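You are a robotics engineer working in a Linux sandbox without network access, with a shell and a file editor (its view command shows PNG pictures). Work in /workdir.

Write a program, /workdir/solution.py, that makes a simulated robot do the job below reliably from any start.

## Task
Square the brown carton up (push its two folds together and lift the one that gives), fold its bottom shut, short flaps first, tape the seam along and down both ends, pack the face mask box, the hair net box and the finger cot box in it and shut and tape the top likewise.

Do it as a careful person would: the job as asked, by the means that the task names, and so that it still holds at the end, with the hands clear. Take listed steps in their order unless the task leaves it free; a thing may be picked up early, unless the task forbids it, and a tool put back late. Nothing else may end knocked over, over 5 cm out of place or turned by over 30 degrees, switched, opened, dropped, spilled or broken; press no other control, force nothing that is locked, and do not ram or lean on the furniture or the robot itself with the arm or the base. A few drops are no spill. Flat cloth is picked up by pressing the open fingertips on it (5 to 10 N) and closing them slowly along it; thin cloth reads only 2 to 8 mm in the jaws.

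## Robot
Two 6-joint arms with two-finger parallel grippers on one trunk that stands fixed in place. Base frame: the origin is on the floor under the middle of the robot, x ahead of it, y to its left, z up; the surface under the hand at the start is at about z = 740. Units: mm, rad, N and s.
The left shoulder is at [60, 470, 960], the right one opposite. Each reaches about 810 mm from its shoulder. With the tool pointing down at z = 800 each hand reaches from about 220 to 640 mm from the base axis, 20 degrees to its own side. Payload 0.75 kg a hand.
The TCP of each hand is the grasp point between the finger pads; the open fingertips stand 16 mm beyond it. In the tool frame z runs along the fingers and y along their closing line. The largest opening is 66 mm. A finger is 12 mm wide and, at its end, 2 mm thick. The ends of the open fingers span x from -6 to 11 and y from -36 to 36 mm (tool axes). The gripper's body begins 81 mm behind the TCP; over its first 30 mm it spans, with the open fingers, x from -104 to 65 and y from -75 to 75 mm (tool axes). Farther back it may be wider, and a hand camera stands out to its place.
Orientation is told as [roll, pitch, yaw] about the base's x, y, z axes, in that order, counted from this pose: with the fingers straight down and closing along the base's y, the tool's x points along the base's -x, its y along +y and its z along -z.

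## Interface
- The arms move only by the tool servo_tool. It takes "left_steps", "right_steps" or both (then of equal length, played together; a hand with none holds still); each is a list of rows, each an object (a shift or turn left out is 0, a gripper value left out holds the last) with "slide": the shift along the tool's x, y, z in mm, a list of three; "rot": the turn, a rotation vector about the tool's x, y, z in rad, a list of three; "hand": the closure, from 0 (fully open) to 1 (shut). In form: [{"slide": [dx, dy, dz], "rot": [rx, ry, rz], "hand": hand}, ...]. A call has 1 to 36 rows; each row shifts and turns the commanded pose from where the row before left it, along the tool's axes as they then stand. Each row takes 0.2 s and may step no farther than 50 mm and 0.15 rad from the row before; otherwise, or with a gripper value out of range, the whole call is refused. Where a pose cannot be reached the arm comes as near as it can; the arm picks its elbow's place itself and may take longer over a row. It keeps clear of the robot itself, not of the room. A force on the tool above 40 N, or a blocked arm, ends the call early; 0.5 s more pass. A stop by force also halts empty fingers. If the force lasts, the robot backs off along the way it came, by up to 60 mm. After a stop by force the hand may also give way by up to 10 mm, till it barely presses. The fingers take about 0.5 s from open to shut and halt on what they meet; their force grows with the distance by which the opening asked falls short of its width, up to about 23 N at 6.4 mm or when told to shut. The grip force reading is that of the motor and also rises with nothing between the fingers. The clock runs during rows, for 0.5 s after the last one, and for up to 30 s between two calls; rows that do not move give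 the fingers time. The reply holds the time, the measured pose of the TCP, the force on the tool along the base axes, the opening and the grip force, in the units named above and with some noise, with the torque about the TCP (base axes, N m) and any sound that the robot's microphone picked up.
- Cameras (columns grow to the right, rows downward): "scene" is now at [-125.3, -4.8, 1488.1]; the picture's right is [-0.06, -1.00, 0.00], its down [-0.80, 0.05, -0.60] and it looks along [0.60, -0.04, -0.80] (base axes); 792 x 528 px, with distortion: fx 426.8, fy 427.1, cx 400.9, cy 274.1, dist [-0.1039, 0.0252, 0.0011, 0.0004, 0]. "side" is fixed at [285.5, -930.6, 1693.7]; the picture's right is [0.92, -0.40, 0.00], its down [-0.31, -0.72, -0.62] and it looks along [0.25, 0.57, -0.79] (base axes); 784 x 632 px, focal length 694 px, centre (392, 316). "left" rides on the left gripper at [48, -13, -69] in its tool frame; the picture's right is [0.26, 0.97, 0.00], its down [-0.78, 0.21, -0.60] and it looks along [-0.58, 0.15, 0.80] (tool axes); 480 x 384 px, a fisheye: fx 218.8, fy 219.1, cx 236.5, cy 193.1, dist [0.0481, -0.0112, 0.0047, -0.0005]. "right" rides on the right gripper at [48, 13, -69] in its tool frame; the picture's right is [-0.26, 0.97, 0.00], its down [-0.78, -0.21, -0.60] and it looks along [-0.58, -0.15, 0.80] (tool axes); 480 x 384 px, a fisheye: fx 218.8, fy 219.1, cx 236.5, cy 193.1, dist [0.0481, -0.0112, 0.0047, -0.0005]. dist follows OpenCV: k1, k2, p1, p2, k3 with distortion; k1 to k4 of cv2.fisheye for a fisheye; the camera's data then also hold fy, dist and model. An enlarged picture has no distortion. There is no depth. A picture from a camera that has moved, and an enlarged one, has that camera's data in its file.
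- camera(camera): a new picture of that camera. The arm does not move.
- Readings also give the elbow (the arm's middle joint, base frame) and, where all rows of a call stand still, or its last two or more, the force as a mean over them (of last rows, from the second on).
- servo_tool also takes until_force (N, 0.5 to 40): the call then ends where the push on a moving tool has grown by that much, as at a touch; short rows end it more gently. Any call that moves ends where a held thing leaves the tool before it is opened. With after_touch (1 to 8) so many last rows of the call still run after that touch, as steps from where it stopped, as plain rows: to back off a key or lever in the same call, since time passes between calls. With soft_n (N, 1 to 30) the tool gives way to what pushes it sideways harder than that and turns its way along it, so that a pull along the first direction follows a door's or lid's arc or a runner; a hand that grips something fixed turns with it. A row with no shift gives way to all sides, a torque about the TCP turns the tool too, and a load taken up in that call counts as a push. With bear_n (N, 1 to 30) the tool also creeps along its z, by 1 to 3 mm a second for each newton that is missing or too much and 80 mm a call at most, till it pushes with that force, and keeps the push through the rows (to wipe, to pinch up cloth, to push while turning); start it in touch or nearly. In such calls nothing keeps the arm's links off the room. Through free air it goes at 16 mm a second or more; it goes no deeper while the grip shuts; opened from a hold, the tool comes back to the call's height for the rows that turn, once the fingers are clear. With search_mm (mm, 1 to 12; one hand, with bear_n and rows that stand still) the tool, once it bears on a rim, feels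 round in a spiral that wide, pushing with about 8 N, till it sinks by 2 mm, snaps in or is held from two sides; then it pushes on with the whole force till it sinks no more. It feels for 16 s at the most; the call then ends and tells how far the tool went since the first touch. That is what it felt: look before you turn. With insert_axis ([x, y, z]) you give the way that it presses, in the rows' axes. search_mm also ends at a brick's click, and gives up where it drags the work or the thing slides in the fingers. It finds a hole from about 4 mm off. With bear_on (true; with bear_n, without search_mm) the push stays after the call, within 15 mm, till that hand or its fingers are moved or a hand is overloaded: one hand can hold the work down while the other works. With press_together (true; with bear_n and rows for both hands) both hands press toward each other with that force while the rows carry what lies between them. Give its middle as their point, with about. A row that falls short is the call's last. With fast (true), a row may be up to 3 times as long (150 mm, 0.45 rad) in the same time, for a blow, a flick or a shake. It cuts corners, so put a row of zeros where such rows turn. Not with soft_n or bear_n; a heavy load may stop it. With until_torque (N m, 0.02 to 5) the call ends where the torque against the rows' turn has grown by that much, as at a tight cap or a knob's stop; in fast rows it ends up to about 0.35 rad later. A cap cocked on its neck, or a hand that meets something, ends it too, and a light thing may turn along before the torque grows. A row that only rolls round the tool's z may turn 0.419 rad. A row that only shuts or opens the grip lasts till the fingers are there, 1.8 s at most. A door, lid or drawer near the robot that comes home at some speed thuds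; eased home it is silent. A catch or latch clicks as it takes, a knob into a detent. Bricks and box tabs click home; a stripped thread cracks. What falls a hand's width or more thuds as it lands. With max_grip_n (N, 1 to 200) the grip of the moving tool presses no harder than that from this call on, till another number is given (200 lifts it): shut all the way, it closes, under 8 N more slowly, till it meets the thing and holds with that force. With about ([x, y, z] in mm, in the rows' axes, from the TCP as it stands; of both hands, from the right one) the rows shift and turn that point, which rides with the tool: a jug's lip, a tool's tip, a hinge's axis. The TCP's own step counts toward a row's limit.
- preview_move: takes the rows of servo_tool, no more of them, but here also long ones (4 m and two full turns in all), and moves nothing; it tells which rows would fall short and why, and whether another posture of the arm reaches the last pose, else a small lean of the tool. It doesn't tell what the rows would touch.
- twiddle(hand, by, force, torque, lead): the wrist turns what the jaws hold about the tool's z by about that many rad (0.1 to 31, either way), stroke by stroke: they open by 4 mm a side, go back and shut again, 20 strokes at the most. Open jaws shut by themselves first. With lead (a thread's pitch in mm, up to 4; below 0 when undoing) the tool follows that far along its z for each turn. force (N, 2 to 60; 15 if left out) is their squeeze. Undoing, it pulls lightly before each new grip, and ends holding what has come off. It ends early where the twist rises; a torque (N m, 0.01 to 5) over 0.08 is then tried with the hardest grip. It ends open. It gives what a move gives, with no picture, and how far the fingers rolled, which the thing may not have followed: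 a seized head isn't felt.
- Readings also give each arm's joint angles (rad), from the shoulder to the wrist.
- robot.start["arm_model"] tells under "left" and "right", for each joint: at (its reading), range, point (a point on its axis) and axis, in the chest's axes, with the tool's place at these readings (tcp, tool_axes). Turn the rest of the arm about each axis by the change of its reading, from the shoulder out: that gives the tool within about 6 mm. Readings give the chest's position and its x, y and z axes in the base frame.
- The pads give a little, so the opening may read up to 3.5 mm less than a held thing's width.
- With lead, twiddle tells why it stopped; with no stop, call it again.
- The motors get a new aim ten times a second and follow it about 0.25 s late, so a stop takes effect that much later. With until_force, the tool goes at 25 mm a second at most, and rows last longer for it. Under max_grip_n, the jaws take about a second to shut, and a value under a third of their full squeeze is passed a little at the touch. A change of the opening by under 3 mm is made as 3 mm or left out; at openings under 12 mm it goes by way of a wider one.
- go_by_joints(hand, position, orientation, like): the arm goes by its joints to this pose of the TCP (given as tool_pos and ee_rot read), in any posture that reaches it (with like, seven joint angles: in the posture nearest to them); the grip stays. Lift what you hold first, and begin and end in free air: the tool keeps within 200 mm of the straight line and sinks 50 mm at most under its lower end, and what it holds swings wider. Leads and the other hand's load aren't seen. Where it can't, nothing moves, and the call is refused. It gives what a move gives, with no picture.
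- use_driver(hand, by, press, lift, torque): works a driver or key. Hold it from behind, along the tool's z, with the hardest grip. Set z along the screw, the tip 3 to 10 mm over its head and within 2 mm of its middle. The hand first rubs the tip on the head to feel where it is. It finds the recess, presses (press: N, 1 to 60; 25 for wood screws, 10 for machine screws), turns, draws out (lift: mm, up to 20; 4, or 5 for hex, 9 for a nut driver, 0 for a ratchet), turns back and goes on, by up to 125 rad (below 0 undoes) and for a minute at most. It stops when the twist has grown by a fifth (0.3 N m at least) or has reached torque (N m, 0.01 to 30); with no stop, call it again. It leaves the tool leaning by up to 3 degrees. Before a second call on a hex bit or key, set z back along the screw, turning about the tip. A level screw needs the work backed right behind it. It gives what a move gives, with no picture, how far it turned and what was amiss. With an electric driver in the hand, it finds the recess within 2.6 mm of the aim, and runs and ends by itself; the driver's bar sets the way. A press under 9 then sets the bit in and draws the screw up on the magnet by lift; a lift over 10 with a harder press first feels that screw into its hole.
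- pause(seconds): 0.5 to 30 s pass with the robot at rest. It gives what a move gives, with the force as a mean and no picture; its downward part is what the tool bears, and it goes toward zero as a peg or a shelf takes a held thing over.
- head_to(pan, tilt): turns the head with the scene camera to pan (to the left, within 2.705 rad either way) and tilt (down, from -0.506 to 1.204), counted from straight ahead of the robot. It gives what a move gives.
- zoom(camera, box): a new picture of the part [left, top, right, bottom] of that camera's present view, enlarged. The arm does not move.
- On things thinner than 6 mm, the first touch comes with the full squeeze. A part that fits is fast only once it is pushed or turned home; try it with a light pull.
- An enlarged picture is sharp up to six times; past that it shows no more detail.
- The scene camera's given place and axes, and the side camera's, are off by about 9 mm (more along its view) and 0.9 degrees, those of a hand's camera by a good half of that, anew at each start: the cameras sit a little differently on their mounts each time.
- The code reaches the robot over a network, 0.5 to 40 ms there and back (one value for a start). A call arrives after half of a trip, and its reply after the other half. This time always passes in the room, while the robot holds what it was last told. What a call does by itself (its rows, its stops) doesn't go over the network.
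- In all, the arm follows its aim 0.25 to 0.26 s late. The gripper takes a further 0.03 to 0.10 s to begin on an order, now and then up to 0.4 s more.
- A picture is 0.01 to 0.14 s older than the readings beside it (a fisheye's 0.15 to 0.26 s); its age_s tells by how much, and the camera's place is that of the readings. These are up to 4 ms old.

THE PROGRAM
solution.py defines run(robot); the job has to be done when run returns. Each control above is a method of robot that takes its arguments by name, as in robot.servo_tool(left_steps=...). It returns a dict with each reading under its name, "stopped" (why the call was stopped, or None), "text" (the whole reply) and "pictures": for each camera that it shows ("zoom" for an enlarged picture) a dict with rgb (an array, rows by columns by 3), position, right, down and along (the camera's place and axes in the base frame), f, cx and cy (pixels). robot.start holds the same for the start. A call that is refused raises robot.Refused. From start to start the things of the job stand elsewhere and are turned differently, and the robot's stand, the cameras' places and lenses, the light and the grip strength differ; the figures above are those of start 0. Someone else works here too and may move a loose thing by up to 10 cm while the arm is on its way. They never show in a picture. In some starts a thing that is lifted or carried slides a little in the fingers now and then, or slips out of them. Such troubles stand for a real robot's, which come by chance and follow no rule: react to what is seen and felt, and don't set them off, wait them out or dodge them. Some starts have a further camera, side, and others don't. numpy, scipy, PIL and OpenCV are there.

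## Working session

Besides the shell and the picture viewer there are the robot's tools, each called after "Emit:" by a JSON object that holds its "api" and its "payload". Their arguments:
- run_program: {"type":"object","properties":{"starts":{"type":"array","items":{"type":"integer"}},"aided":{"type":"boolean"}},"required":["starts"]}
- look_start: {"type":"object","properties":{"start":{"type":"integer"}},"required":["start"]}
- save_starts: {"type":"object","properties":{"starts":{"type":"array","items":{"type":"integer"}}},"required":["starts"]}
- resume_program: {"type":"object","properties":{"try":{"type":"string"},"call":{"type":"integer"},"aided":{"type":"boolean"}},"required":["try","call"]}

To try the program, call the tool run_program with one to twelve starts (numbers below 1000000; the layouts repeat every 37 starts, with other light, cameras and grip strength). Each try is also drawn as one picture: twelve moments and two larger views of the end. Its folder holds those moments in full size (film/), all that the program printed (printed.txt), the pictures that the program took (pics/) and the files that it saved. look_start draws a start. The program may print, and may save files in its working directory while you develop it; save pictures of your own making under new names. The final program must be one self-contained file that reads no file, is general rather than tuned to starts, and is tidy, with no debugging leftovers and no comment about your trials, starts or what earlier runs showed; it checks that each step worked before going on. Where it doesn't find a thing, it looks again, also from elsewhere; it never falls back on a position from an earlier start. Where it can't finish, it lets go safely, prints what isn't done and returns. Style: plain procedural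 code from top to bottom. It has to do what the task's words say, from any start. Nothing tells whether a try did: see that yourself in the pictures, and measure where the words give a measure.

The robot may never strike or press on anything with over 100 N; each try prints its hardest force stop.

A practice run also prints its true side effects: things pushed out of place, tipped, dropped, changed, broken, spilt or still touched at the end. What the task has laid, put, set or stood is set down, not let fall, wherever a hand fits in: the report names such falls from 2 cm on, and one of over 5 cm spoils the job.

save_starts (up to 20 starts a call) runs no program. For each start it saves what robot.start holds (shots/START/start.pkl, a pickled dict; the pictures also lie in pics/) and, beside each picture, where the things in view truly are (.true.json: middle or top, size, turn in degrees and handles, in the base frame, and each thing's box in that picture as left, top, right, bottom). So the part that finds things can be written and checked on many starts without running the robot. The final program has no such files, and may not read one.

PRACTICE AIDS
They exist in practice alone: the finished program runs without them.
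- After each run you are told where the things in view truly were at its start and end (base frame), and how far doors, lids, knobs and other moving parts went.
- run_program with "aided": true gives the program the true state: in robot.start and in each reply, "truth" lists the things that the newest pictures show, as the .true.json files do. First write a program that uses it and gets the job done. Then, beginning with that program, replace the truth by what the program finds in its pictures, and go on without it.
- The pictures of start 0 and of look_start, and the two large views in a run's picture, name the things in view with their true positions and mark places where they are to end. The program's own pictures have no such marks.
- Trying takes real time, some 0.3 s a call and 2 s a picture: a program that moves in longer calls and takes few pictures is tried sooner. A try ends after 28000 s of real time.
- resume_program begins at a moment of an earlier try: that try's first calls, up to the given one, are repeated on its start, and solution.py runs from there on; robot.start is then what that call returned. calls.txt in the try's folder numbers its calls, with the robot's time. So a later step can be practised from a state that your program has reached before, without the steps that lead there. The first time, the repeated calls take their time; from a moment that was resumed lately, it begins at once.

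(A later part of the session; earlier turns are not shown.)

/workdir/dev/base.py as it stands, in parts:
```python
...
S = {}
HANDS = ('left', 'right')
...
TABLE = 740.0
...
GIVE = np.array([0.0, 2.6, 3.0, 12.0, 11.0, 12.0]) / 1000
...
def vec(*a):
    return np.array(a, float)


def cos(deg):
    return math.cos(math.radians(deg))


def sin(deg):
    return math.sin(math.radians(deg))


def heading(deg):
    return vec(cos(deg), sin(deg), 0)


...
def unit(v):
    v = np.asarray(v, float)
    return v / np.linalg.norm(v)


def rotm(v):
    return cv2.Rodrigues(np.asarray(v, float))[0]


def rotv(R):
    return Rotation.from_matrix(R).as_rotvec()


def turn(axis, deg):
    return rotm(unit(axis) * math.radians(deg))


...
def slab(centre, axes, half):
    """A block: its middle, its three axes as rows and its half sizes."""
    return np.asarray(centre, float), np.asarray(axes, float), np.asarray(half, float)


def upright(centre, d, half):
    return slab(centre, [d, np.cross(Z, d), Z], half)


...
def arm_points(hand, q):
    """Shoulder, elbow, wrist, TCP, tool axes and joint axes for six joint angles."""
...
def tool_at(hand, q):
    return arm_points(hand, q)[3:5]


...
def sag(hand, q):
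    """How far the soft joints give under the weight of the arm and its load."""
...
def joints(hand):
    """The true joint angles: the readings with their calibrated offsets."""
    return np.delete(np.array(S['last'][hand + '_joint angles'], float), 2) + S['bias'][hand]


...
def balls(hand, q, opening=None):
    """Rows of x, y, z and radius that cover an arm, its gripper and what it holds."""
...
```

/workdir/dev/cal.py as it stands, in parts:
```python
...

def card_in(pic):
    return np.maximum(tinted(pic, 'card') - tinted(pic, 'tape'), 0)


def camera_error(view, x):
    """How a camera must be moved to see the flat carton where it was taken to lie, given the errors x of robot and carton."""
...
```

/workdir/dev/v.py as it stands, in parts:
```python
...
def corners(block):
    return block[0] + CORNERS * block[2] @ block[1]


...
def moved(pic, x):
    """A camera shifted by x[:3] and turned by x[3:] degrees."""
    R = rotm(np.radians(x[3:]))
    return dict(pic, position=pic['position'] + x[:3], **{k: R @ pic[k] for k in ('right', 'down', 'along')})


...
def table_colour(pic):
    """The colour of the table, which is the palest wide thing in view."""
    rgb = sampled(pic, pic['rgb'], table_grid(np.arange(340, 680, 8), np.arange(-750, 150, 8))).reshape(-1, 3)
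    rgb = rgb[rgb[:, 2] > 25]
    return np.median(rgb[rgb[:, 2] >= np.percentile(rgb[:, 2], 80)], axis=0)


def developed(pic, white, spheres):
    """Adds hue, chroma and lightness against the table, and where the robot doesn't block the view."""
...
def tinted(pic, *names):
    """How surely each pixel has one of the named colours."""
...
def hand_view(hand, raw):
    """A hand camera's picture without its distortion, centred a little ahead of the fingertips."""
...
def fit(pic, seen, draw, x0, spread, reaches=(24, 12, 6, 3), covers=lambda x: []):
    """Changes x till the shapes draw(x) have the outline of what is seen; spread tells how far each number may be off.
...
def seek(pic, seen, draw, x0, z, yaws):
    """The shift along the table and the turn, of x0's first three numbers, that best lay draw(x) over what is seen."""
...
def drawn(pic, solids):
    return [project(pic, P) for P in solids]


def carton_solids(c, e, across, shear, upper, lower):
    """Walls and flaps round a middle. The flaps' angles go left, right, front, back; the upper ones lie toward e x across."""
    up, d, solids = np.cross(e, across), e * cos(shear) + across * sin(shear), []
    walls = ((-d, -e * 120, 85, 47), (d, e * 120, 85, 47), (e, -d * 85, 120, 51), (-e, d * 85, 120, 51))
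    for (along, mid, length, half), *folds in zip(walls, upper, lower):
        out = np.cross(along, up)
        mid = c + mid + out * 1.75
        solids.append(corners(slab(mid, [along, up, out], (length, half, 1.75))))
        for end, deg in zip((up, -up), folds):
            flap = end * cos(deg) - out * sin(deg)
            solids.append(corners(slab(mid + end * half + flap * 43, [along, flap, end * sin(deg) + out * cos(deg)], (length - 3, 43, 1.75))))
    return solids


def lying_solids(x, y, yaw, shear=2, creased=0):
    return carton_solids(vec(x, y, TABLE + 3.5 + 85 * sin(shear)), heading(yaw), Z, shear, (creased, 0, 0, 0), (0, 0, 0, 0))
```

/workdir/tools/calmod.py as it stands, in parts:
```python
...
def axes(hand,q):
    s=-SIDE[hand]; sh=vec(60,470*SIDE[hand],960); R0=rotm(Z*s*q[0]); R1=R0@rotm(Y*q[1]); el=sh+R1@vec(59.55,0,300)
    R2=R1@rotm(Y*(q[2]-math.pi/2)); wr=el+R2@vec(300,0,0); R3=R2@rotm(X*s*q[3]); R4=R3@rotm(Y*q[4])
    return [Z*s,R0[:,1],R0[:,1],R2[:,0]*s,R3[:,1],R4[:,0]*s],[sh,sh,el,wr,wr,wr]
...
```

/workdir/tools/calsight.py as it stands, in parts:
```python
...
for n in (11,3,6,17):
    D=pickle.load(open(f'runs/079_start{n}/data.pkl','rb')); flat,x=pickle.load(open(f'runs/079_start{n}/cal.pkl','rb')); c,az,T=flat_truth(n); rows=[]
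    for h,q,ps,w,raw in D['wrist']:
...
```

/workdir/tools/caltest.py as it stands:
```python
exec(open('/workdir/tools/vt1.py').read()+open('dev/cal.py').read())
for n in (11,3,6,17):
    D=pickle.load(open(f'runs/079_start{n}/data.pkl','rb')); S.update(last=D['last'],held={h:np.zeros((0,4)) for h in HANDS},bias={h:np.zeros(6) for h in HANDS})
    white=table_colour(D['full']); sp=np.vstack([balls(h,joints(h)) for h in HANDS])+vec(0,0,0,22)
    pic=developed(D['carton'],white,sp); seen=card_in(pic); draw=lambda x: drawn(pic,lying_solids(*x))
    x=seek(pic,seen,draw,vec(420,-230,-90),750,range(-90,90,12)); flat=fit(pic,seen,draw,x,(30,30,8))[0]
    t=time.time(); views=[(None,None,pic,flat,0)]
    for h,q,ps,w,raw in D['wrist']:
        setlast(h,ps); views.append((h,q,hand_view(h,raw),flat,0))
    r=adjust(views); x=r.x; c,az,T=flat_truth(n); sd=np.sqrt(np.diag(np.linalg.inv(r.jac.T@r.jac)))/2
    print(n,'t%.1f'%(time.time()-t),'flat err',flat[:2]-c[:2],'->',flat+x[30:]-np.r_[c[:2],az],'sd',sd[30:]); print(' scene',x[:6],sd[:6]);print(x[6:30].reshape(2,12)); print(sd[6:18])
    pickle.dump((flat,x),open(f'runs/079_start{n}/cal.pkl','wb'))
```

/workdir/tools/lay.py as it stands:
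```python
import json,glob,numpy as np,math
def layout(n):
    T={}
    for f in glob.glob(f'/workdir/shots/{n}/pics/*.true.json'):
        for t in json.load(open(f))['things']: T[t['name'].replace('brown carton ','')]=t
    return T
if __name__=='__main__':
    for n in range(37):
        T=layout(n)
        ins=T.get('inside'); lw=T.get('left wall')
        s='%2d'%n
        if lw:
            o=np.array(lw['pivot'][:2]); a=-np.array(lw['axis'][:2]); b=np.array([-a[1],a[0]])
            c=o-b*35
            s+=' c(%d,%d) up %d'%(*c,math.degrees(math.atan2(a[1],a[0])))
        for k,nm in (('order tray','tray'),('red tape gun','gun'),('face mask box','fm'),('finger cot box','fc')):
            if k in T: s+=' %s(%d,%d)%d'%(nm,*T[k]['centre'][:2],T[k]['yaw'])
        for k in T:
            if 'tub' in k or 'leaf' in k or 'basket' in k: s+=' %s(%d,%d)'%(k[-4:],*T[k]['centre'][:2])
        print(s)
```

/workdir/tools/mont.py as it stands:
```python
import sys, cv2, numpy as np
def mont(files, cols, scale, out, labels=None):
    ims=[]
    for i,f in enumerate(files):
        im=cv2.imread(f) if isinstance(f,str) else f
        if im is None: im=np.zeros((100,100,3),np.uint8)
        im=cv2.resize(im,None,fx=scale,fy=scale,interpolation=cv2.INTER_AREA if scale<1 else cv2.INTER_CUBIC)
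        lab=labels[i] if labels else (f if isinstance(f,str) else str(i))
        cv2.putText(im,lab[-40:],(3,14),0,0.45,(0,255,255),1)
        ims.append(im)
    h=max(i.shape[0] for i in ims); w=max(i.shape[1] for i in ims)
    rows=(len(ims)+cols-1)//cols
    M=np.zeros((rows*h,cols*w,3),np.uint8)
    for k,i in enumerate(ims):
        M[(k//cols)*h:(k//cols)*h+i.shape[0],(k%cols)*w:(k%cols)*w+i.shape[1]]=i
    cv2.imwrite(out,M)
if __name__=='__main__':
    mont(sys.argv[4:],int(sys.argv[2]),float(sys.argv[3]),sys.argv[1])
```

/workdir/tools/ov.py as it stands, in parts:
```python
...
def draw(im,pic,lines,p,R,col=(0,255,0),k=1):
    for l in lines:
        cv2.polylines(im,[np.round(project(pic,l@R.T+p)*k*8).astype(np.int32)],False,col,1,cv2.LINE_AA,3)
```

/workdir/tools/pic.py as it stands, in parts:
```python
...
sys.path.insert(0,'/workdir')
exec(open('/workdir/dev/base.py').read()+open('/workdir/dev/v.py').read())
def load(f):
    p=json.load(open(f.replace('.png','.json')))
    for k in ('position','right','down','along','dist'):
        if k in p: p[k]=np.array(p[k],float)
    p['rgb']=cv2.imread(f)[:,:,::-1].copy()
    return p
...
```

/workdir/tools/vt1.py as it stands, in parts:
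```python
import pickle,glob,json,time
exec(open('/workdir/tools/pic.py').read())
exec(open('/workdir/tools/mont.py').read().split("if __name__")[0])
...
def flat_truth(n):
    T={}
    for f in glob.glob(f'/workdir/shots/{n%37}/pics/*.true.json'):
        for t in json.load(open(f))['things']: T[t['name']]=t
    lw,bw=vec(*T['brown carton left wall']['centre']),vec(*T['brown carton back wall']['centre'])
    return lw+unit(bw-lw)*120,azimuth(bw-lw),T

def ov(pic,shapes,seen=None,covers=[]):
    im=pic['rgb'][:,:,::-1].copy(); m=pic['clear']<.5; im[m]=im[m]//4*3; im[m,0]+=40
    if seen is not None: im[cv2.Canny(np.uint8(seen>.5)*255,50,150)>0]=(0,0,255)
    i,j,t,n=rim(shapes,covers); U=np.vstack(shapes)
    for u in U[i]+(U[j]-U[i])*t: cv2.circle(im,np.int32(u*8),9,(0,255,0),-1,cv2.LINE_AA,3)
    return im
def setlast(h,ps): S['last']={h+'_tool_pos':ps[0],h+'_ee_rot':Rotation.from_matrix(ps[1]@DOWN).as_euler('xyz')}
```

View /workdir/view/m.png

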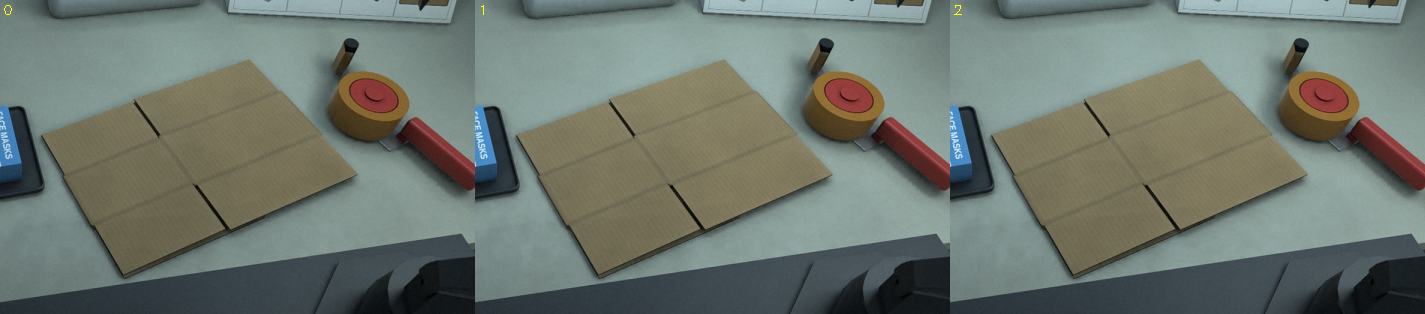

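```bash
cd /workdir && cat > /tmp/a.py <<'E'
exec(open('/workdir/tools/vt1.py').read()+open('dev/cal.py').read())
out=pickle.load(open('/tmp/sight.pkl','rb')); S['load']={h:(0,np.zeros(3)) for h in HANDS}; GIVE=np.ones(6)
def solve(n,h,sig):
    flat,err,rows=out[n]; rows=[r for r in rows if r[0]==h]
    L=[np.linalg.cholesky(np.linalg.inv(np.linalg.inv(r[4]+1e-4*np.eye(6))+np.diag([.3]*3+[.005]*3))).T for r in rows]
    sp=np.r_[4,4,6,.35,.35,.35,[.8]*3,[2.5]*3,sig]; prev=[rows[0][1]]+[r[1] for r in rows]
    def res(x,raw=0):
        x=x*sp; o=[]
        for r,l,pq in zip(rows,L,prev):
            q=r[1]; qq=q+np.radians(x[6:12]+x[21:27]*sag(h,q)+x[27:33]*np.sign(q-pq)+x[33:39]*q)
            p0,R0=tool_at(h,q); sh,el,wr,p,R,_=arm_points(h,qq)
            p=p+unit(el-sh)*x[18]+unit(wr-el)*x[19]+R@(R0.T@(r[2]['position']-p0)+x[:3]); R=R@rotm(np.radians(x[3:6]))@R0.T
            B=rotm(np.radians(x[15:18])); p=sh+B@(p-sh)+x[12:15]; R=B@R
            back,pivot=turn(Z,-err[2]),vec(*flat[:2],0)
            d=np.r_[pivot+back@(p-pivot-vec(*err[:2],0))-r[2]['position'],np.degrees(rotv(back@R))]-r[3]
            o.append(d if raw else l@d)
        o=np.array(o)
        if raw: return o
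        s=(o*o).sum(1,keepdims=True)/4+1e-9
        return np.r_[(o*np.sqrt(np.log1p(s)/s)).ravel(),x/sp/2]
    r=least_squares(res,np.zeros(39)); return 2*r.cost,r.x*sp,res(r.x,1)
z=1e-4
def sg(**k):
    s=np.full(27,z); s[:2]=.5
    for name,v in k.items(): s[dict(xy=slice(0,2),z=slice(2,3),tilt=slice(3,5),link=slice(6,8),grav=slice(9,15),back=slice(15,21),gain=slice(21,27))[name]]=v
    return s
M=dict(none={},xy=dict(xy=8),z=dict(z=8),tilt=dict(tilt=.6),link=dict(link=5),grav=dict(grav=.5),back=dict(back=.15),gain=dict(gain=.3))
print(list(M))
for n in out:
  for h in HANDS:
    R={k:solve(n,h,sg(**v)) for k,v in M.items()}; print(n,h[0],[round(r[0]) for r in R.values()],R['z'][1][14].round(1),R['tilt'][1][15:17],R['link'][1][18:20])
print(solve(17,'right',sg())[2])
E
python3 /tmp/a.py
```

```text
['none', 'xy', 'z', 'tilt', 'link', 'grav', 'back', 'gain']
11 l [32, 25, 32, 30, 29, 30, 31, 27] 0.1 [-0.52 -0.05] [2.44 0.92]
11 r [18, 17, 18, 17, 17, 16, 17, 16] 0.8 [-0.03 -0.27] [-0.47 -0.85]
3 l [55, 55, 52, 54, 53, 49, 53, 52] 12.8 [-1.02 -0.21] [-0.4  -3.52]
3 r [36, 33, 35, 35, 35, 34, 35, 34] 2.0 [0.3  0.24] [-0.64 -1.92]
6 l [19, 15, 19, 19, 16, 17, 16, 17] -0.9 [-0.01 -0.21] [-0.01 -2.06]
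6 r [24, 23, 21, 23, 21, 22, 21, 22] -2.6 [0.13 0.13] [0.96 1.97]
17 l [36, 30, 35, 33, 35, 35, 34, 35] -2.4 [ 0.05 -0.78] [-0.15 -1.27]
17 r [95, 25, 80, 67, 44, 49, 76, 53] -9.5 [-0.08  1.38] [-11.88  -8.11]
[[ 0.78  3.57  0.82 -0.58  0.11  0.03]
 [ 1.17  5.46  0.07 -0.35  0.65 -0.42]
 [ 4.95  9.54  1.86 -1.06  0.42 -0.09]
 [ 0.91  8.62  2.44 -0.47 -0.16  0.48]
 [10.18  2.61  4.28 -0.07  0.96  0.13]
 [ 5.76 -2.35  2.19  1.03  0.71 -0.31]
 [-0.66 -0.61 -4.04  0.74  0.18 -0.47]
 [ 8.63  9.55  2.24 -0.79 -0.25  0.46]
 [ 9.95  8.12  2.9  -0.55  0.35 -0.15]
 [ 7.06 -2.19  1.92  0.04  0.92 -0.18]]
```

```bash
cd /workdir && cat > /tmp/a.py <<'E'
exec(open('/workdir/tools/vt1.py').read()+open('dev/cal.py').read())
def solids(flat,s):
    e=heading(flat[2]); a=np.cross(Z,e); c=vec(*flat[:2],740); out=[]
    for k,P in enumerate(lying_solids(*flat)):
        P=P.copy(); u,v,w=(P-c)@e,(P-c)@a,P[:,2]-740; flap=k%3>0
        P+=np.outer((u<-190)*-s[0+flap]+(u>190)*s[2+flap],e)+np.outer((abs(v)>120)*np.sign(v)*s[4+(k<6)],a)+np.outer((w-3.5)/10*s[6]+s[7],Z); out.append(P)
    return out
data=[]
for n in (11,6,17):
    D=pickle.load(open(f'runs/079_start{n}/data.pkl','rb')); flat,x=pickle.load(open(f'runs/079_start{n}/cal.pkl','rb')); c,az,T=flat_truth(n)
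    for h,q,ps,w,raw in D['wrist']:
        setlast(h,ps); pic=hand_view(h,raw); view=(h,q,pic,flat,0)
        seen,W,bad=fit(pic,card_in(pic),lambda d:drawn(moved(pic,d[:6]),solids(flat,d[6:])),np.r_[camera_error(view,x),np.zeros(8)],[60]*3+[9]*3+[4]*8,(12,6,3,3))
        if bad<.15:
            K=np.linalg.inv(W+1e-3*np.eye(14))+np.diag([.3]*3+[.005]*3+[0]*8)
            data.append(((11,6,17).index(n),h,q,{'position':pic['position']},flat,np.r_[c[:2],az]-flat,seen,np.linalg.cholesky(np.linalg.inv(K)).T))
def run(fs):
  sp=np.r_[np.tile([4,4,6,.35,.35,.35,.8,.8,.8,2.5,2.5,2.5],6),np.tile([.5,.5,.15],3),[fs]*8]
  def res(x):
    X_=x*sp; o=[]
    for k,h,q,pic,flat,err,seen,L in data:
        o.append(L@(np.r_[camera_error((h,q,pic,flat,0),np.r_[np.zeros(6),X_[24*k:24*k+24],err+X_[72+3*k:75+3*k]]),X_[81:]]-seen))
    o=np.array(o); s=(o*o).sum(1,keepdims=True)/6+1e-9
    return np.r_[(o*np.sqrt(np.log1p(s)/s)).ravel(),x/2]
  r=least_squares(res,np.zeros(89),max_nfev=15); sd=np.sqrt(np.diag(np.linalg.inv(r.jac.T@r.jac)))*sp
  f=(r.fun[:-89].reshape(-1,14)**2).sum(1)
  print(round(2*r.cost),(r.x*sp)[81:],sd[81:],[round(f[[d[:2]==(k,h) for d in data]].sum()) for k in range(3) for h in HANDS])
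run(1e-3); run(4)
E
python3 /tmp/a.py
```

```text
321 [ 0. -0.  0. -0. -0.  0. -0.  0.] [0. 0. 0. 0. 0. 0. 0. 0.] [36, 24, 37, 28, 61, 98]
269 [ 1.9   0.15  0.41 -0.32 -0.29  0.   -0.87  2.35] [1.1  1.1  1.17 1.16 0.49 0.55 0.44 0.73] [23, 26, 27, 21, 41, 93]
```

```bash
cd /workdir && cat > /tmp/a.py <<'E'
exec(open('/workdir/tools/vt1.py').read()+open('dev/cal.py').read())
out=pickle.load(open('/tmp/sight.pkl','rb')); S['load']={h:(0,np.zeros(3)) for h in HANDS}; GIVE=np.ones(6)
def solve(n,h,feat,sig):
    flat,err,rows=out[n]; rows=[r for r in rows if r[0]==h]; prev=[rows[0][1]]+[r[1] for r in rows]
    F=[feat(r[1],sag(h,r[1]),r[1]-p) for r,p in zip(rows,prev)]; k=F[0].shape[1]
    L=[np.linalg.cholesky(np.linalg.inv(np.linalg.inv(r[4]+1e-4*np.eye(6))+np.diag([.3]*3+[.005]*3))).T for r in rows]
    sp=np.r_[4,4,6,.35,.35,.35,[.8]*3,[2.5]*3,.5,.5,.15,[sig]*k]
    def res(x):
        x=x*sp
        o=np.array([l@(camera_error((h,r[1],r[2],flat,0),np.r_[np.zeros(6),np.tile(np.r_[x[:6],x[6:12]+f@x[15:]],2),err+x[12:15]])-r[3]) for r,f,l in zip(rows,F,L)])
        s=(o*o).sum(1,keepdims=True)/4+1e-9
        return np.r_[(o*np.sqrt(np.log1p(s)/s)).ravel(),x/sp/2]
    r=least_squares(res,np.zeros(15+k)); return 2*r.cost,(r.x*sp)
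d=np.diag
M=dict(none=(lambda q,g,v:np.zeros((6,1)),1),tanh=(lambda q,g,v:d(np.tanh(g/.03)),.3),ecc=(lambda q,g,v:np.c_[d(np.sin(q)),d(np.cos(q))],.5),ecc2=(lambda q,g,v:np.c_[d(np.sin(2*q)),d(np.cos(2*q))],.3),gain=(lambda q,g,v:d(q),1),grav=(lambda q,g,v:d(g),1.5),gt=(lambda q,g,v:np.c_[d(g),d(np.tanh(g/.03))/3],1))
print(list(M))
for n in out:
  for h in HANDS:
    R={k:solve(n,h,*v) for k,v in M.items()}; print(n,h[0],[round(r[0]) for r in R.values()],R['gain'][1][15:],R['grav'][1][16:])
for k in R: print(k,R[k][1][:3],R[k][1][6:12],R[k][1][15:])
E
python3 /tmp/a.py
```

```text
['none', 'tanh', 'ecc', 'ecc2', 'gain', 'grav', 'gt']
11 l [29, 28, 23, 24, 24, 27, 27] [-0.38  0.26  0.24  0.26  0.01 -0.08] [-0.02  0.03 -0.45 -0.37 -0.09]
11 r [18, 16, 15, 15, 16, 15, 15] [-0.01  0.16  0.04  0.21  0.08 -0.  ] [ 0.03  0.16 -0.42 -0.33  0.05]
3 l [55, 52, 51, 50, 50, 45, 45] [-0.49  0.34  0.08  0.61  0.18  0.1 ] [ 0.01  0.04 -1.65 -2.7   0.09]
3 r [36, 33, 33, 33, 33, 34, 32] [-0.17  0.12 -0.14  0.4   0.18 -0.05] [ 0.05 -0.04 -0.59 -0.09  0.42]
6 l [18, 18, 15, 15, 15, 16, 16] [-0.3  -0.   -0.17  0.02 -0.14 -0.04] [ 0.04  0.1   0.01 -0.04  0.03]
6 r [23, 23, 18, 17, 22, 22, 21] [-0.01 -0.19 -0.02 -0.03 -0.1  -0.01] [-0.04 -0.06  0.09  0.24 -0.16]
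17 l [34, 33, 31, 30, 32, 32, 32] [-0.42 -0.02 -0.18  0.05 -0.36 -0.02] [ 0.01  0.11 -0.52 -0.37  0.03]
17 r [95, 76, 45, 50, 47, 44, 43] [ 0.29  0.67 -0.5  -1.06 -0.7   0.05] [0.24 0.48 2.11 0.33 1.6 ]
none [-9.67  3.12 -2.17] [-0.85  0.65 -0.07  4.3  -2.8   1.65] [0.]
tanh [-7.59  2.17 -1.06] [-1.16  0.2  -0.01  4.44 -2.55  1.32] [ 0.    0.03 -0.    0.64 -0.09  0.28]
ecc [-8.24  2.   -0.11] [-1.26 -0.24  1.18  4.3  -2.54  1.08] [ 0.21  0.55 -0.08 -1.14 -0.28  0.07  0.1  -0.38  0.81  0.15  0.69 -0.39]
ecc2 [-7.92  1.77 -1.  ] [-1.16 -0.39  1.08  4.37 -2.84  1.21] [ 0.11  0.44  0.37 -0.62  0.24 -0.07  0.02 -0.25 -0.15  0.14  0.16  0.09]
gain [-7.71  2.3   0.68] [-1.19 -0.64  1.77  4.42 -1.54  1.18] [ 0.29  0.67 -0.5  -1.06 -0.7   0.05]
grav [-7.61  2.58 -0.3 ] [-1.23 -1.4  -0.8   4.53 -2.65  1.05] [0.   0.24 0.48 2.11 0.33 1.6 ]
gt [-8.52  2.86 -0.41] [-1.24 -1.18 -0.77  4.53 -2.64  1.03] [-0.    0.24  0.51  2.46  0.07  0.21 -0.   -0.61 -0.4  -0.35  0.2   1.03]
```

```bash
cd /workdir
cat > /tmp/a.py <<'E'
exec(open('/workdir/tools/vt1.py').read())
ims=[]
for r in ('078_start4','078_start33','079_start17','079_start3'):
    D=pickle.load(open(f'runs/{r}/data.pkl','rb')); ims.append(D['table']['rgb'][:,:,::-1].copy())
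for n in (12,19): ims.append(cv2.imread(f'shots/{n}/pics/000_scene.png'))
mont(ims,2,.9,'view/m.png')
E
python3 /tmp/a.py; python3 tools/lay.py | head -40
```

```text
 0 c(403,-170) up 0 tray(429,228)-106 fm(514,204)-106 fc(346,251)-106
 1 c(445,-295) up 48 tray(411,92)-126 gun(376,-584)-19 fm(482,40)-126 fc(342,143)-126
 2 c(448,-132) up 4 tray(526,223)-104 fm(611,201)-104 fc(443,243)-104
 3 c(267,-209) up 4 tray(384,213)109 gun(320,-487)25 fm(300,184)109 fc(465,241)109
 4 c(537,-287) up 1 gun(506,-617)26 fm(609,122)-93 fc(435,132)-93
 5 c(485,-332) up -18 tray(480,58)93 fm(392,54)93 fc(566,62)93
 6 c(383,-255) up 11 tray(431,139)66 gun(423,-578)-11 fm(350,175)66 fc(509,104)66
 7 c(353,-270) up 0 tray(447,94)-101 fm(533,77)-101 fc(363,110)-101
 8 c(409,-192) up -5 tray(484,133)-93 gun(437,-490)0 fm(572,128)-93 fc(398,138)-93
 9 c(353,-220) up 0 tray(340,183)87 gun(373,-550)0 fm(252,187)87 fc(426,179)87
10 c(488,-332) up 50 gun(448,-650)9 fm(378,15)95 fc(551,29)95
11 c(353,-220) up 0 tray(440,151)-90 fm(528,151)-90 fc(354,151)-90
12 c(530,-280) up -12 tray(544,95)110 fm(462,65)110 fc(625,125)110
13 c(484,-249) up 21 tray(387,162)-100 fm(474,146)-100 fc(303,178)-100
14 c(444,-213) up 0 tray(460,156)106 fm(375,132)106 fc(542,180)106
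15 c(473,-201) up 11 tray(478,209)-91 fm(566,208)-91 fc(392,211)-91
16 c(426,-270) up 28 tray(387,93)-106 gun(427,-616)10 fm(472,68)-106 fc(305,117)-106
17 c(411,-346) up 15 tray(458,43)-177 gun(418,-667)20 fm(463,-45)-177 fc(453,129)-177
18 c(425,-205) up 12 tray(465,177)84 gun(450,-474)6 fm(378,185)84 fc(551,168)84
19 c(475,-279) up -9 tray(566,99)-57 fm(640,147)-57 fc(494,53)-57
20 c(353,-220) up 0 tray(471,169)96 gun(373,-550)0 fm(383,160)96 fc(557,178)96
21 c(442,-142) up -7 tray(564,178)86 fm(477,184)86 fc(650,173)86
22 c(353,-220) up 0 tray(406,176)-107 fm(490,151)-107 fc(324,201)-107
23 c(484,-270) up 5 tray(496,90)89 gun(454,-550)8 fm(408,92)89 fc(582,89)89
24 c(446,-243) up 2 tray(536,151)107 gun(398,-526)22 fm(452,124)107 fc(618,176)107
25 c(411,-71) up 99 tray(354,261)99 fm(268,247)99 fc(439,276)99
26 c(435,-217) up 17 tray(513,108)94 gun(395,-500)-11 fm(426,102)94 fc(599,115)94
27 c(432,-238) up 34 tray(402,151)66 fm(321,186)66 fc(480,116)66
28 c(447,-206) up 12 fm(440,201)90 fc(614,200)90
29 c(328,-139) up -11 tray(333,229)91 fm(245,227)91 fc(419,230)91
30 c(360,-148) up 2 fm(477,194)120 fc(628,281)120
31 c(362,-297) up -26 tray(435,84)-76 fm(520,105)-76 fc(351,64)-76
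32 c(320,-265) up -10 tray(445,96)-98 gun(350,-552)-6 fm(532,84)-98 fc(360,108)-98
33 c(503,-270) up 0 tray(503,75)-90 gun(523,-600)0 fm(591,75)-90 fc(417,75)-90
34 c(373,-258) up -1 fm(592,65)-86 fc(419,54)-86
35 c(356,-150) up 17 tray(288,247)1 fm(287,335)1 fc(289,161)1
36 c(353,-270) up 0 tray(484,126)75 gun(373,-600)0 fm(399,149)75 fc(567,104)75  tub(822,-280)
```

View /workdir/view/m.png

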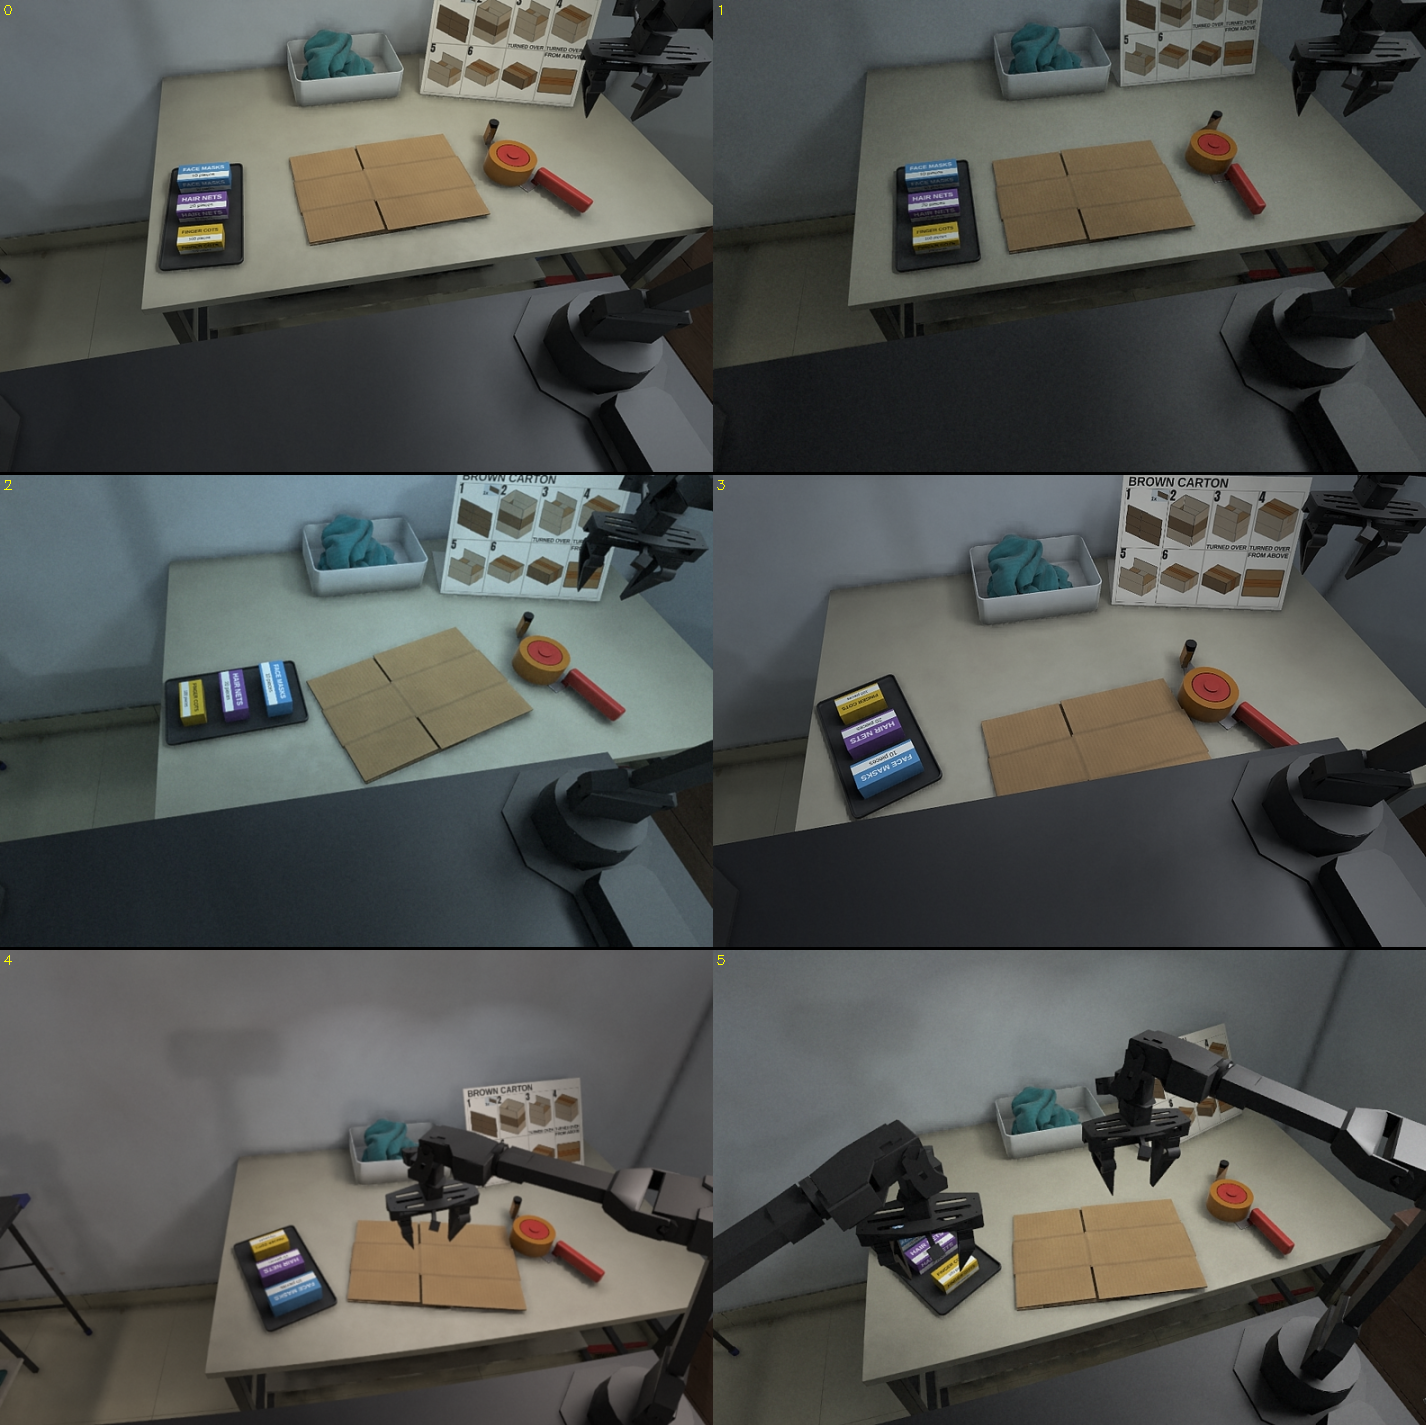

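```bash
cd /workdir; cat > /tmp/a.py <<'E'
exec(open('/workdir/tools/vt1.py').read())
ims=[]
for r in ('079_start11','079_start17','078_start1'):
    D=pickle.load(open(f'runs/{r}/data.pkl','rb')); ims.append(D['gun']['rgb'][:,:,::-1].copy())
for r in ('079_start11','079_start17','079_start3'):
    D=pickle.load(open(f'runs/{r}/data.pkl','rb')); ims.append(D['tray']['rgb'][:,:,::-1].copy())
mont(ims,3,.66,'view/m.png')
print(D['truth']['red tape gun'])
E
python3 /tmp/a.py
```

```text
{'name': 'red tape gun', 'centre': [320.0, -487.0, 769.0], 'size': [307.0, 125.0, 58.0], 'yaw': 25.0, 'tilt': 0, 'foot_top_z': [740.0, 798.0], 'handles': [[243.0, -542.0, 769.0]]}
```

View /workdir/view/m.png

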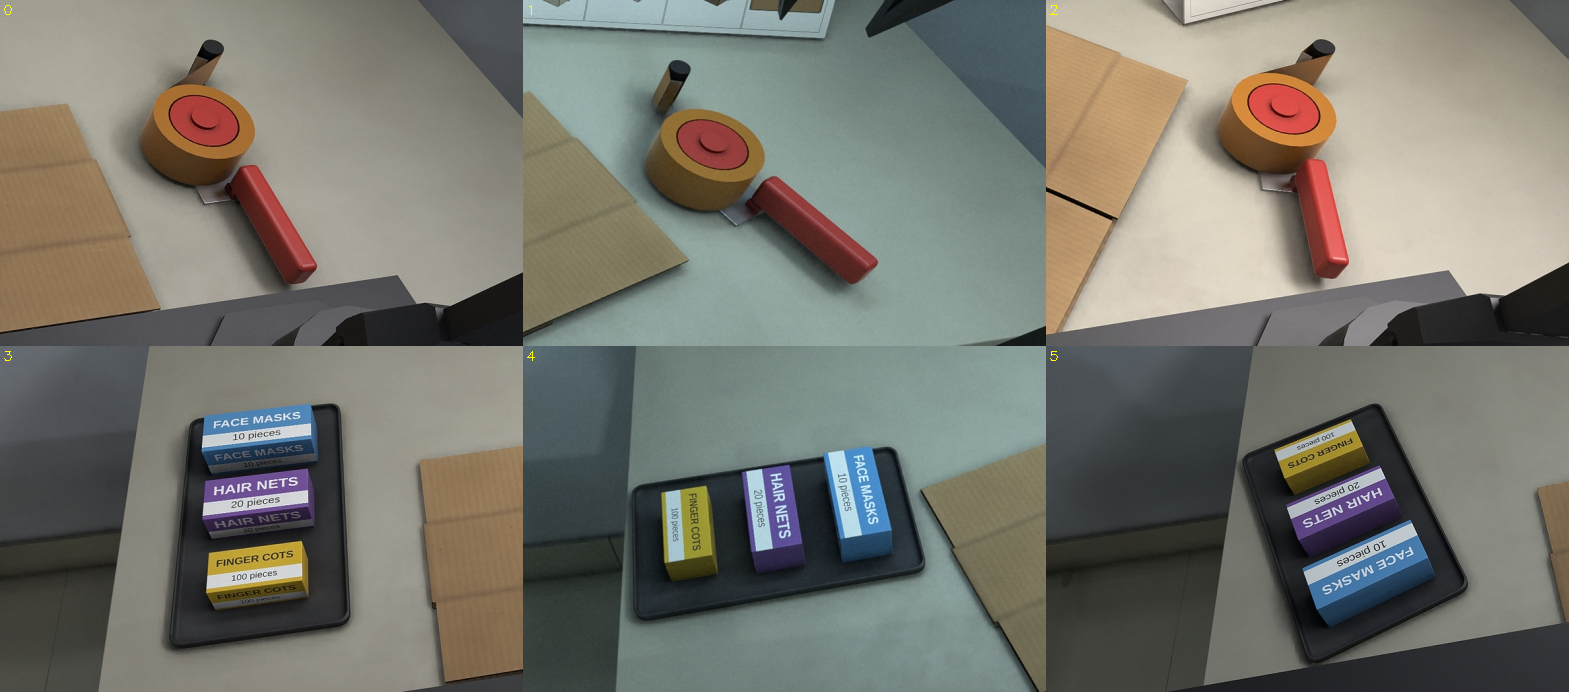

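```bash
cd /workdir && cat > dev/f.py <<'E'

# ---------------------------------------------------------------- finding things

BOXES = {'face mask': vec(115, 52, 42), 'hair net': vec(105, 50, 38), 'finger cot': vec(90, 46, 34)}


def level(d):
    return np.column_stack([d, np.cross(Z, d), Z])


def carton_solids(c, e, across, shear, upper, lower):
    """Walls and flaps round a middle. The flaps' angles go left, right, front, back; the upper ones lie toward e x across."""
    up, d, solids = np.cross(e, across), e * cos(shear) + across * sin(shear), []
    walls = ((-d, -e * 120, 85, 47), (d, e * 120, 85, 47), (e, -d * 85, 120, 51), (-e, d * 85, 120, 51))
    for (along, mid, length, half), *folds in zip(walls, upper, lower):
        out = np.cross(along, up)
        mid = c + mid + out * 1.75
        solids.append(corners(slab(mid, [along, up, out], (length, half, 1.75))))
        for end, deg in zip((up, -up), folds):
            flap = end * cos(deg) - out * sin(deg)
            solids.append(corners(slab(mid + end * half + flap * 43, [along, flap, end * sin(deg) + out * cos(deg)], (length - 3, 43, 1.75))))
    return solids


def lying_solids(x, y, yaw, shear=2, creased=0):
    return carton_solids(vec(x, y, TABLE + 3.5 + 85 * sin(shear)), heading(yaw), Z, shear, (creased, 0, 0, 0), (0, 0, 0, 0))


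def gun_solids(hub, axes):
    roll = vec(*[(55 * cos(d), 55 * sin(d), w) for d in range(0, 360, 15) for w in (-24, 25)])
    handle = vec(*[(u, -27 + v * i, w * j) for u in (-187, -57) for v, w in ((12, 12), (8, 16)) for i in (-1, 1) for j in (-1, 1)])
    return [hub + P @ axes.T for P in (roll, handle)]


def box_block(name, x, y, yaw, foot=TABLE + 4):
    return upright((x, y, foot + BOXES[name][2] / 2), heading(yaw), BOXES[name] / 2)


def tray_block(x, y, yaw):
    return upright((x, y, TABLE + 5.5), heading(yaw), (85, 145, 5.5))


def card_in(pic):
    return np.maximum(tinted(pic, 'card') - tinted(pic, 'tape'), 0)


def gun_in(pic):
    return cv2.morphologyEx(tinted(pic, 'red', 'tape'), cv2.MORPH_CLOSE, np.ones((7, 7)))


def tray_in(pic):
    return np.float32(pic['light'] < 0.3) * (pic['chroma'] < 0.3) + 0.5 * tinted(pic, *BOXES) * (pic['light'] >= 0.3)


def box_in(pic, name):
    """The hull of the largest patch of a box's colour, bridging its white labels."""
    colour = cv2.morphologyEx(np.uint8(tinted(pic, name) > 0.35), cv2.MORPH_OPEN, np.ones((2, 2)))
    gap = max(3, int(0.4 * math.sqrt(colour.sum())))
    count, patch = cv2.connectedComponents(cv2.blur(np.float32(colour), (gap, gap)).astype(bool).astype(np.uint8))
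    mask = np.zeros(colour.shape, np.float32)
    if count > 1:
        cv2.fillConvexPoly(mask, cv2.convexHull(cv2.findNonZero(colour * (patch == np.bincount(patch[colour > 0]).argmax()))), 1)
    return mask
E
python3 - <<'E'
s=open('/workdir/dev/v.py').read()
s=s[:s.index('def carton_solids')].rstrip()+'\n'
open('/workdir/dev/v.py','w').write(s)
s=open('/workdir/dev/cal.py').read()
s=s.replace('''def card_in(pic):
    return np.maximum(tinted(pic, 'card') - tinted(pic, 'tape'), 0)


''','')
open('/workdir/dev/cal.py','w').write(s)
s=open('/workdir/tools/pic.py').read()
s=s.replace("+open('/workdir/dev/v.py').read())","+open('/workdir/dev/v.py').read()+open('/workdir/dev/f.py').read())")
open('/workdir/tools/pic.py','w').write(s)
E
cat > /tmp/a.py <<'E'
exec(open('/workdir/tools/vt1.py').read())
ims=[]
for n in (11,3,6,17):
    D=pickle.load(open(f'runs/079_start{n}/data.pkl','rb')); S.update(last=D['last'],held={h:np.zeros((0,4)) for h in HANDS},bias={h:np.zeros(6) for h in HANDS})
    white=table_colour(D['full']); sp=np.vstack([balls(h,joints(h)) for h in HANDS])+vec(0,0,0,22); flat,cal=pickle.load(open(f'runs/079_start{n}/cal.pkl','rb')); T=D['truth']
    wide=developed(moved(D['table'],cal[:6]),white,sp)
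    def both(pic,solids,seen,x0,z,yaws,tr):
        x=seek(wide,seen(wide),lambda x:drawn(wide,solids(x)),x0,z,yaws)
        pic=developed(moved(pic,cal[:6]),white,sp); draw=lambda x:drawn(pic,solids(x))
        x2,W,bad=fit(pic,seen(pic),draw,x,(20,20,8)); print(n,x-tr,x2-tr,'%.2f'%bad); return pic,draw(x2),seen(pic)
    t=T['red tape gun']; u=heading(t['yaw']); hub=vec(*t['centre'])+level(u)@vec(33.5,10,0)
    ims.append(ov(*both(D['gun'],lambda x:gun_solids(vec(*x[:2],769),level(heading(x[2]))),gun_in,vec(420,-560,0),769,range(-180,180,12),np.r_[hub[:2],t['yaw']])))
    t=T['hair net box']
    ims.append(ov(*both(D['tray'],lambda x:[corners(tray_block(*x))],tray_in,vec(450,120,90),745,range(-90,90,10),np.r_[t['centre'][:2],t['yaw']%180])))
    sh=[];sn=0
    for name in BOXES:
        t=T[name+' box']
        pic,a,b=both(D['tray'],lambda x:[corners(box_block(name,*x))],lambda p:box_in(p,name),vec(450,120,90),765,range(-90,90,10),np.r_[t['centre'][:2],t['yaw']%180]); sh+=a; sn=np.maximum(sn,b)
    ims.append(ov(pic,sh,sn))
mont(ims,3,.6,'view/m.png')
E
python3 /tmp/a.py
```

```text
11 [4.1 4.9 0. ] [2.05 3.88 0.08] 0.28
11 [-94.48 455.07 -40.  ] [-94.48 455.07 -40.  ] 1.00
11 [ 363.3  -368.25  -10.  ] [ 363.3  -368.25  -10.  ] 1.00
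11 [3.6  5.05 0.  ] [-5.82  1.88  0.57] 0.07
11 [1.58 1.94 0.  ] [-6.54  0.94  0.56] 0.37
3 [-5.69  3.04 -1.  ] [ 1.2   1.52 -0.33] 0.39
3 [-250.17  200.55  -19.  ] [-250.46  208.9   -17.  ] 0.98
3 [ 510.97 -357.63  -19.  ] [ 510.97 -357.63  -19.  ] 1.00
3 [ 5.84 -4.    1.  ] [ 4.68 -5.02 -0.48] 0.04
3 [ -3.21  -2.86 -29.  ] [ 4.91 -4.92 -1.36] 0.05
6 [ 12.14 -10.36  -1.  ] [-0.28 -3.16 -0.18] 0.26
6 [-269.21  218.5   -66.  ] [-269.21  218.5   -66.  ] 1.00
6 [ 585.74 -402.77   24.  ] [ 585.74 -402.77   24.  ] 1.00
6 [-0.77 -0.65  4.  ] [ 3.57 -2.03 -0.64] 0.17
6 [-14.04  -3.65  14.  ] [ 4.06 -2.91 -0.42] 0.06
17 [16.25 10.98  4.  ] [15.14  5.09 -0.48] 0.28
17 [-292.13  303.57   -3.  ] [-292.13  303.57   -3.  ] 1.00
17 [ 487.03 -270.47   77.  ] [ 487.03 -270.47   77.  ] 1.00
17 [16.14  2.18  7.  ] [11.84  5.05  0.13] 0.14
17 [9.99 0.16 7.  ] [12.24  5.14  0.26] 0.04
```

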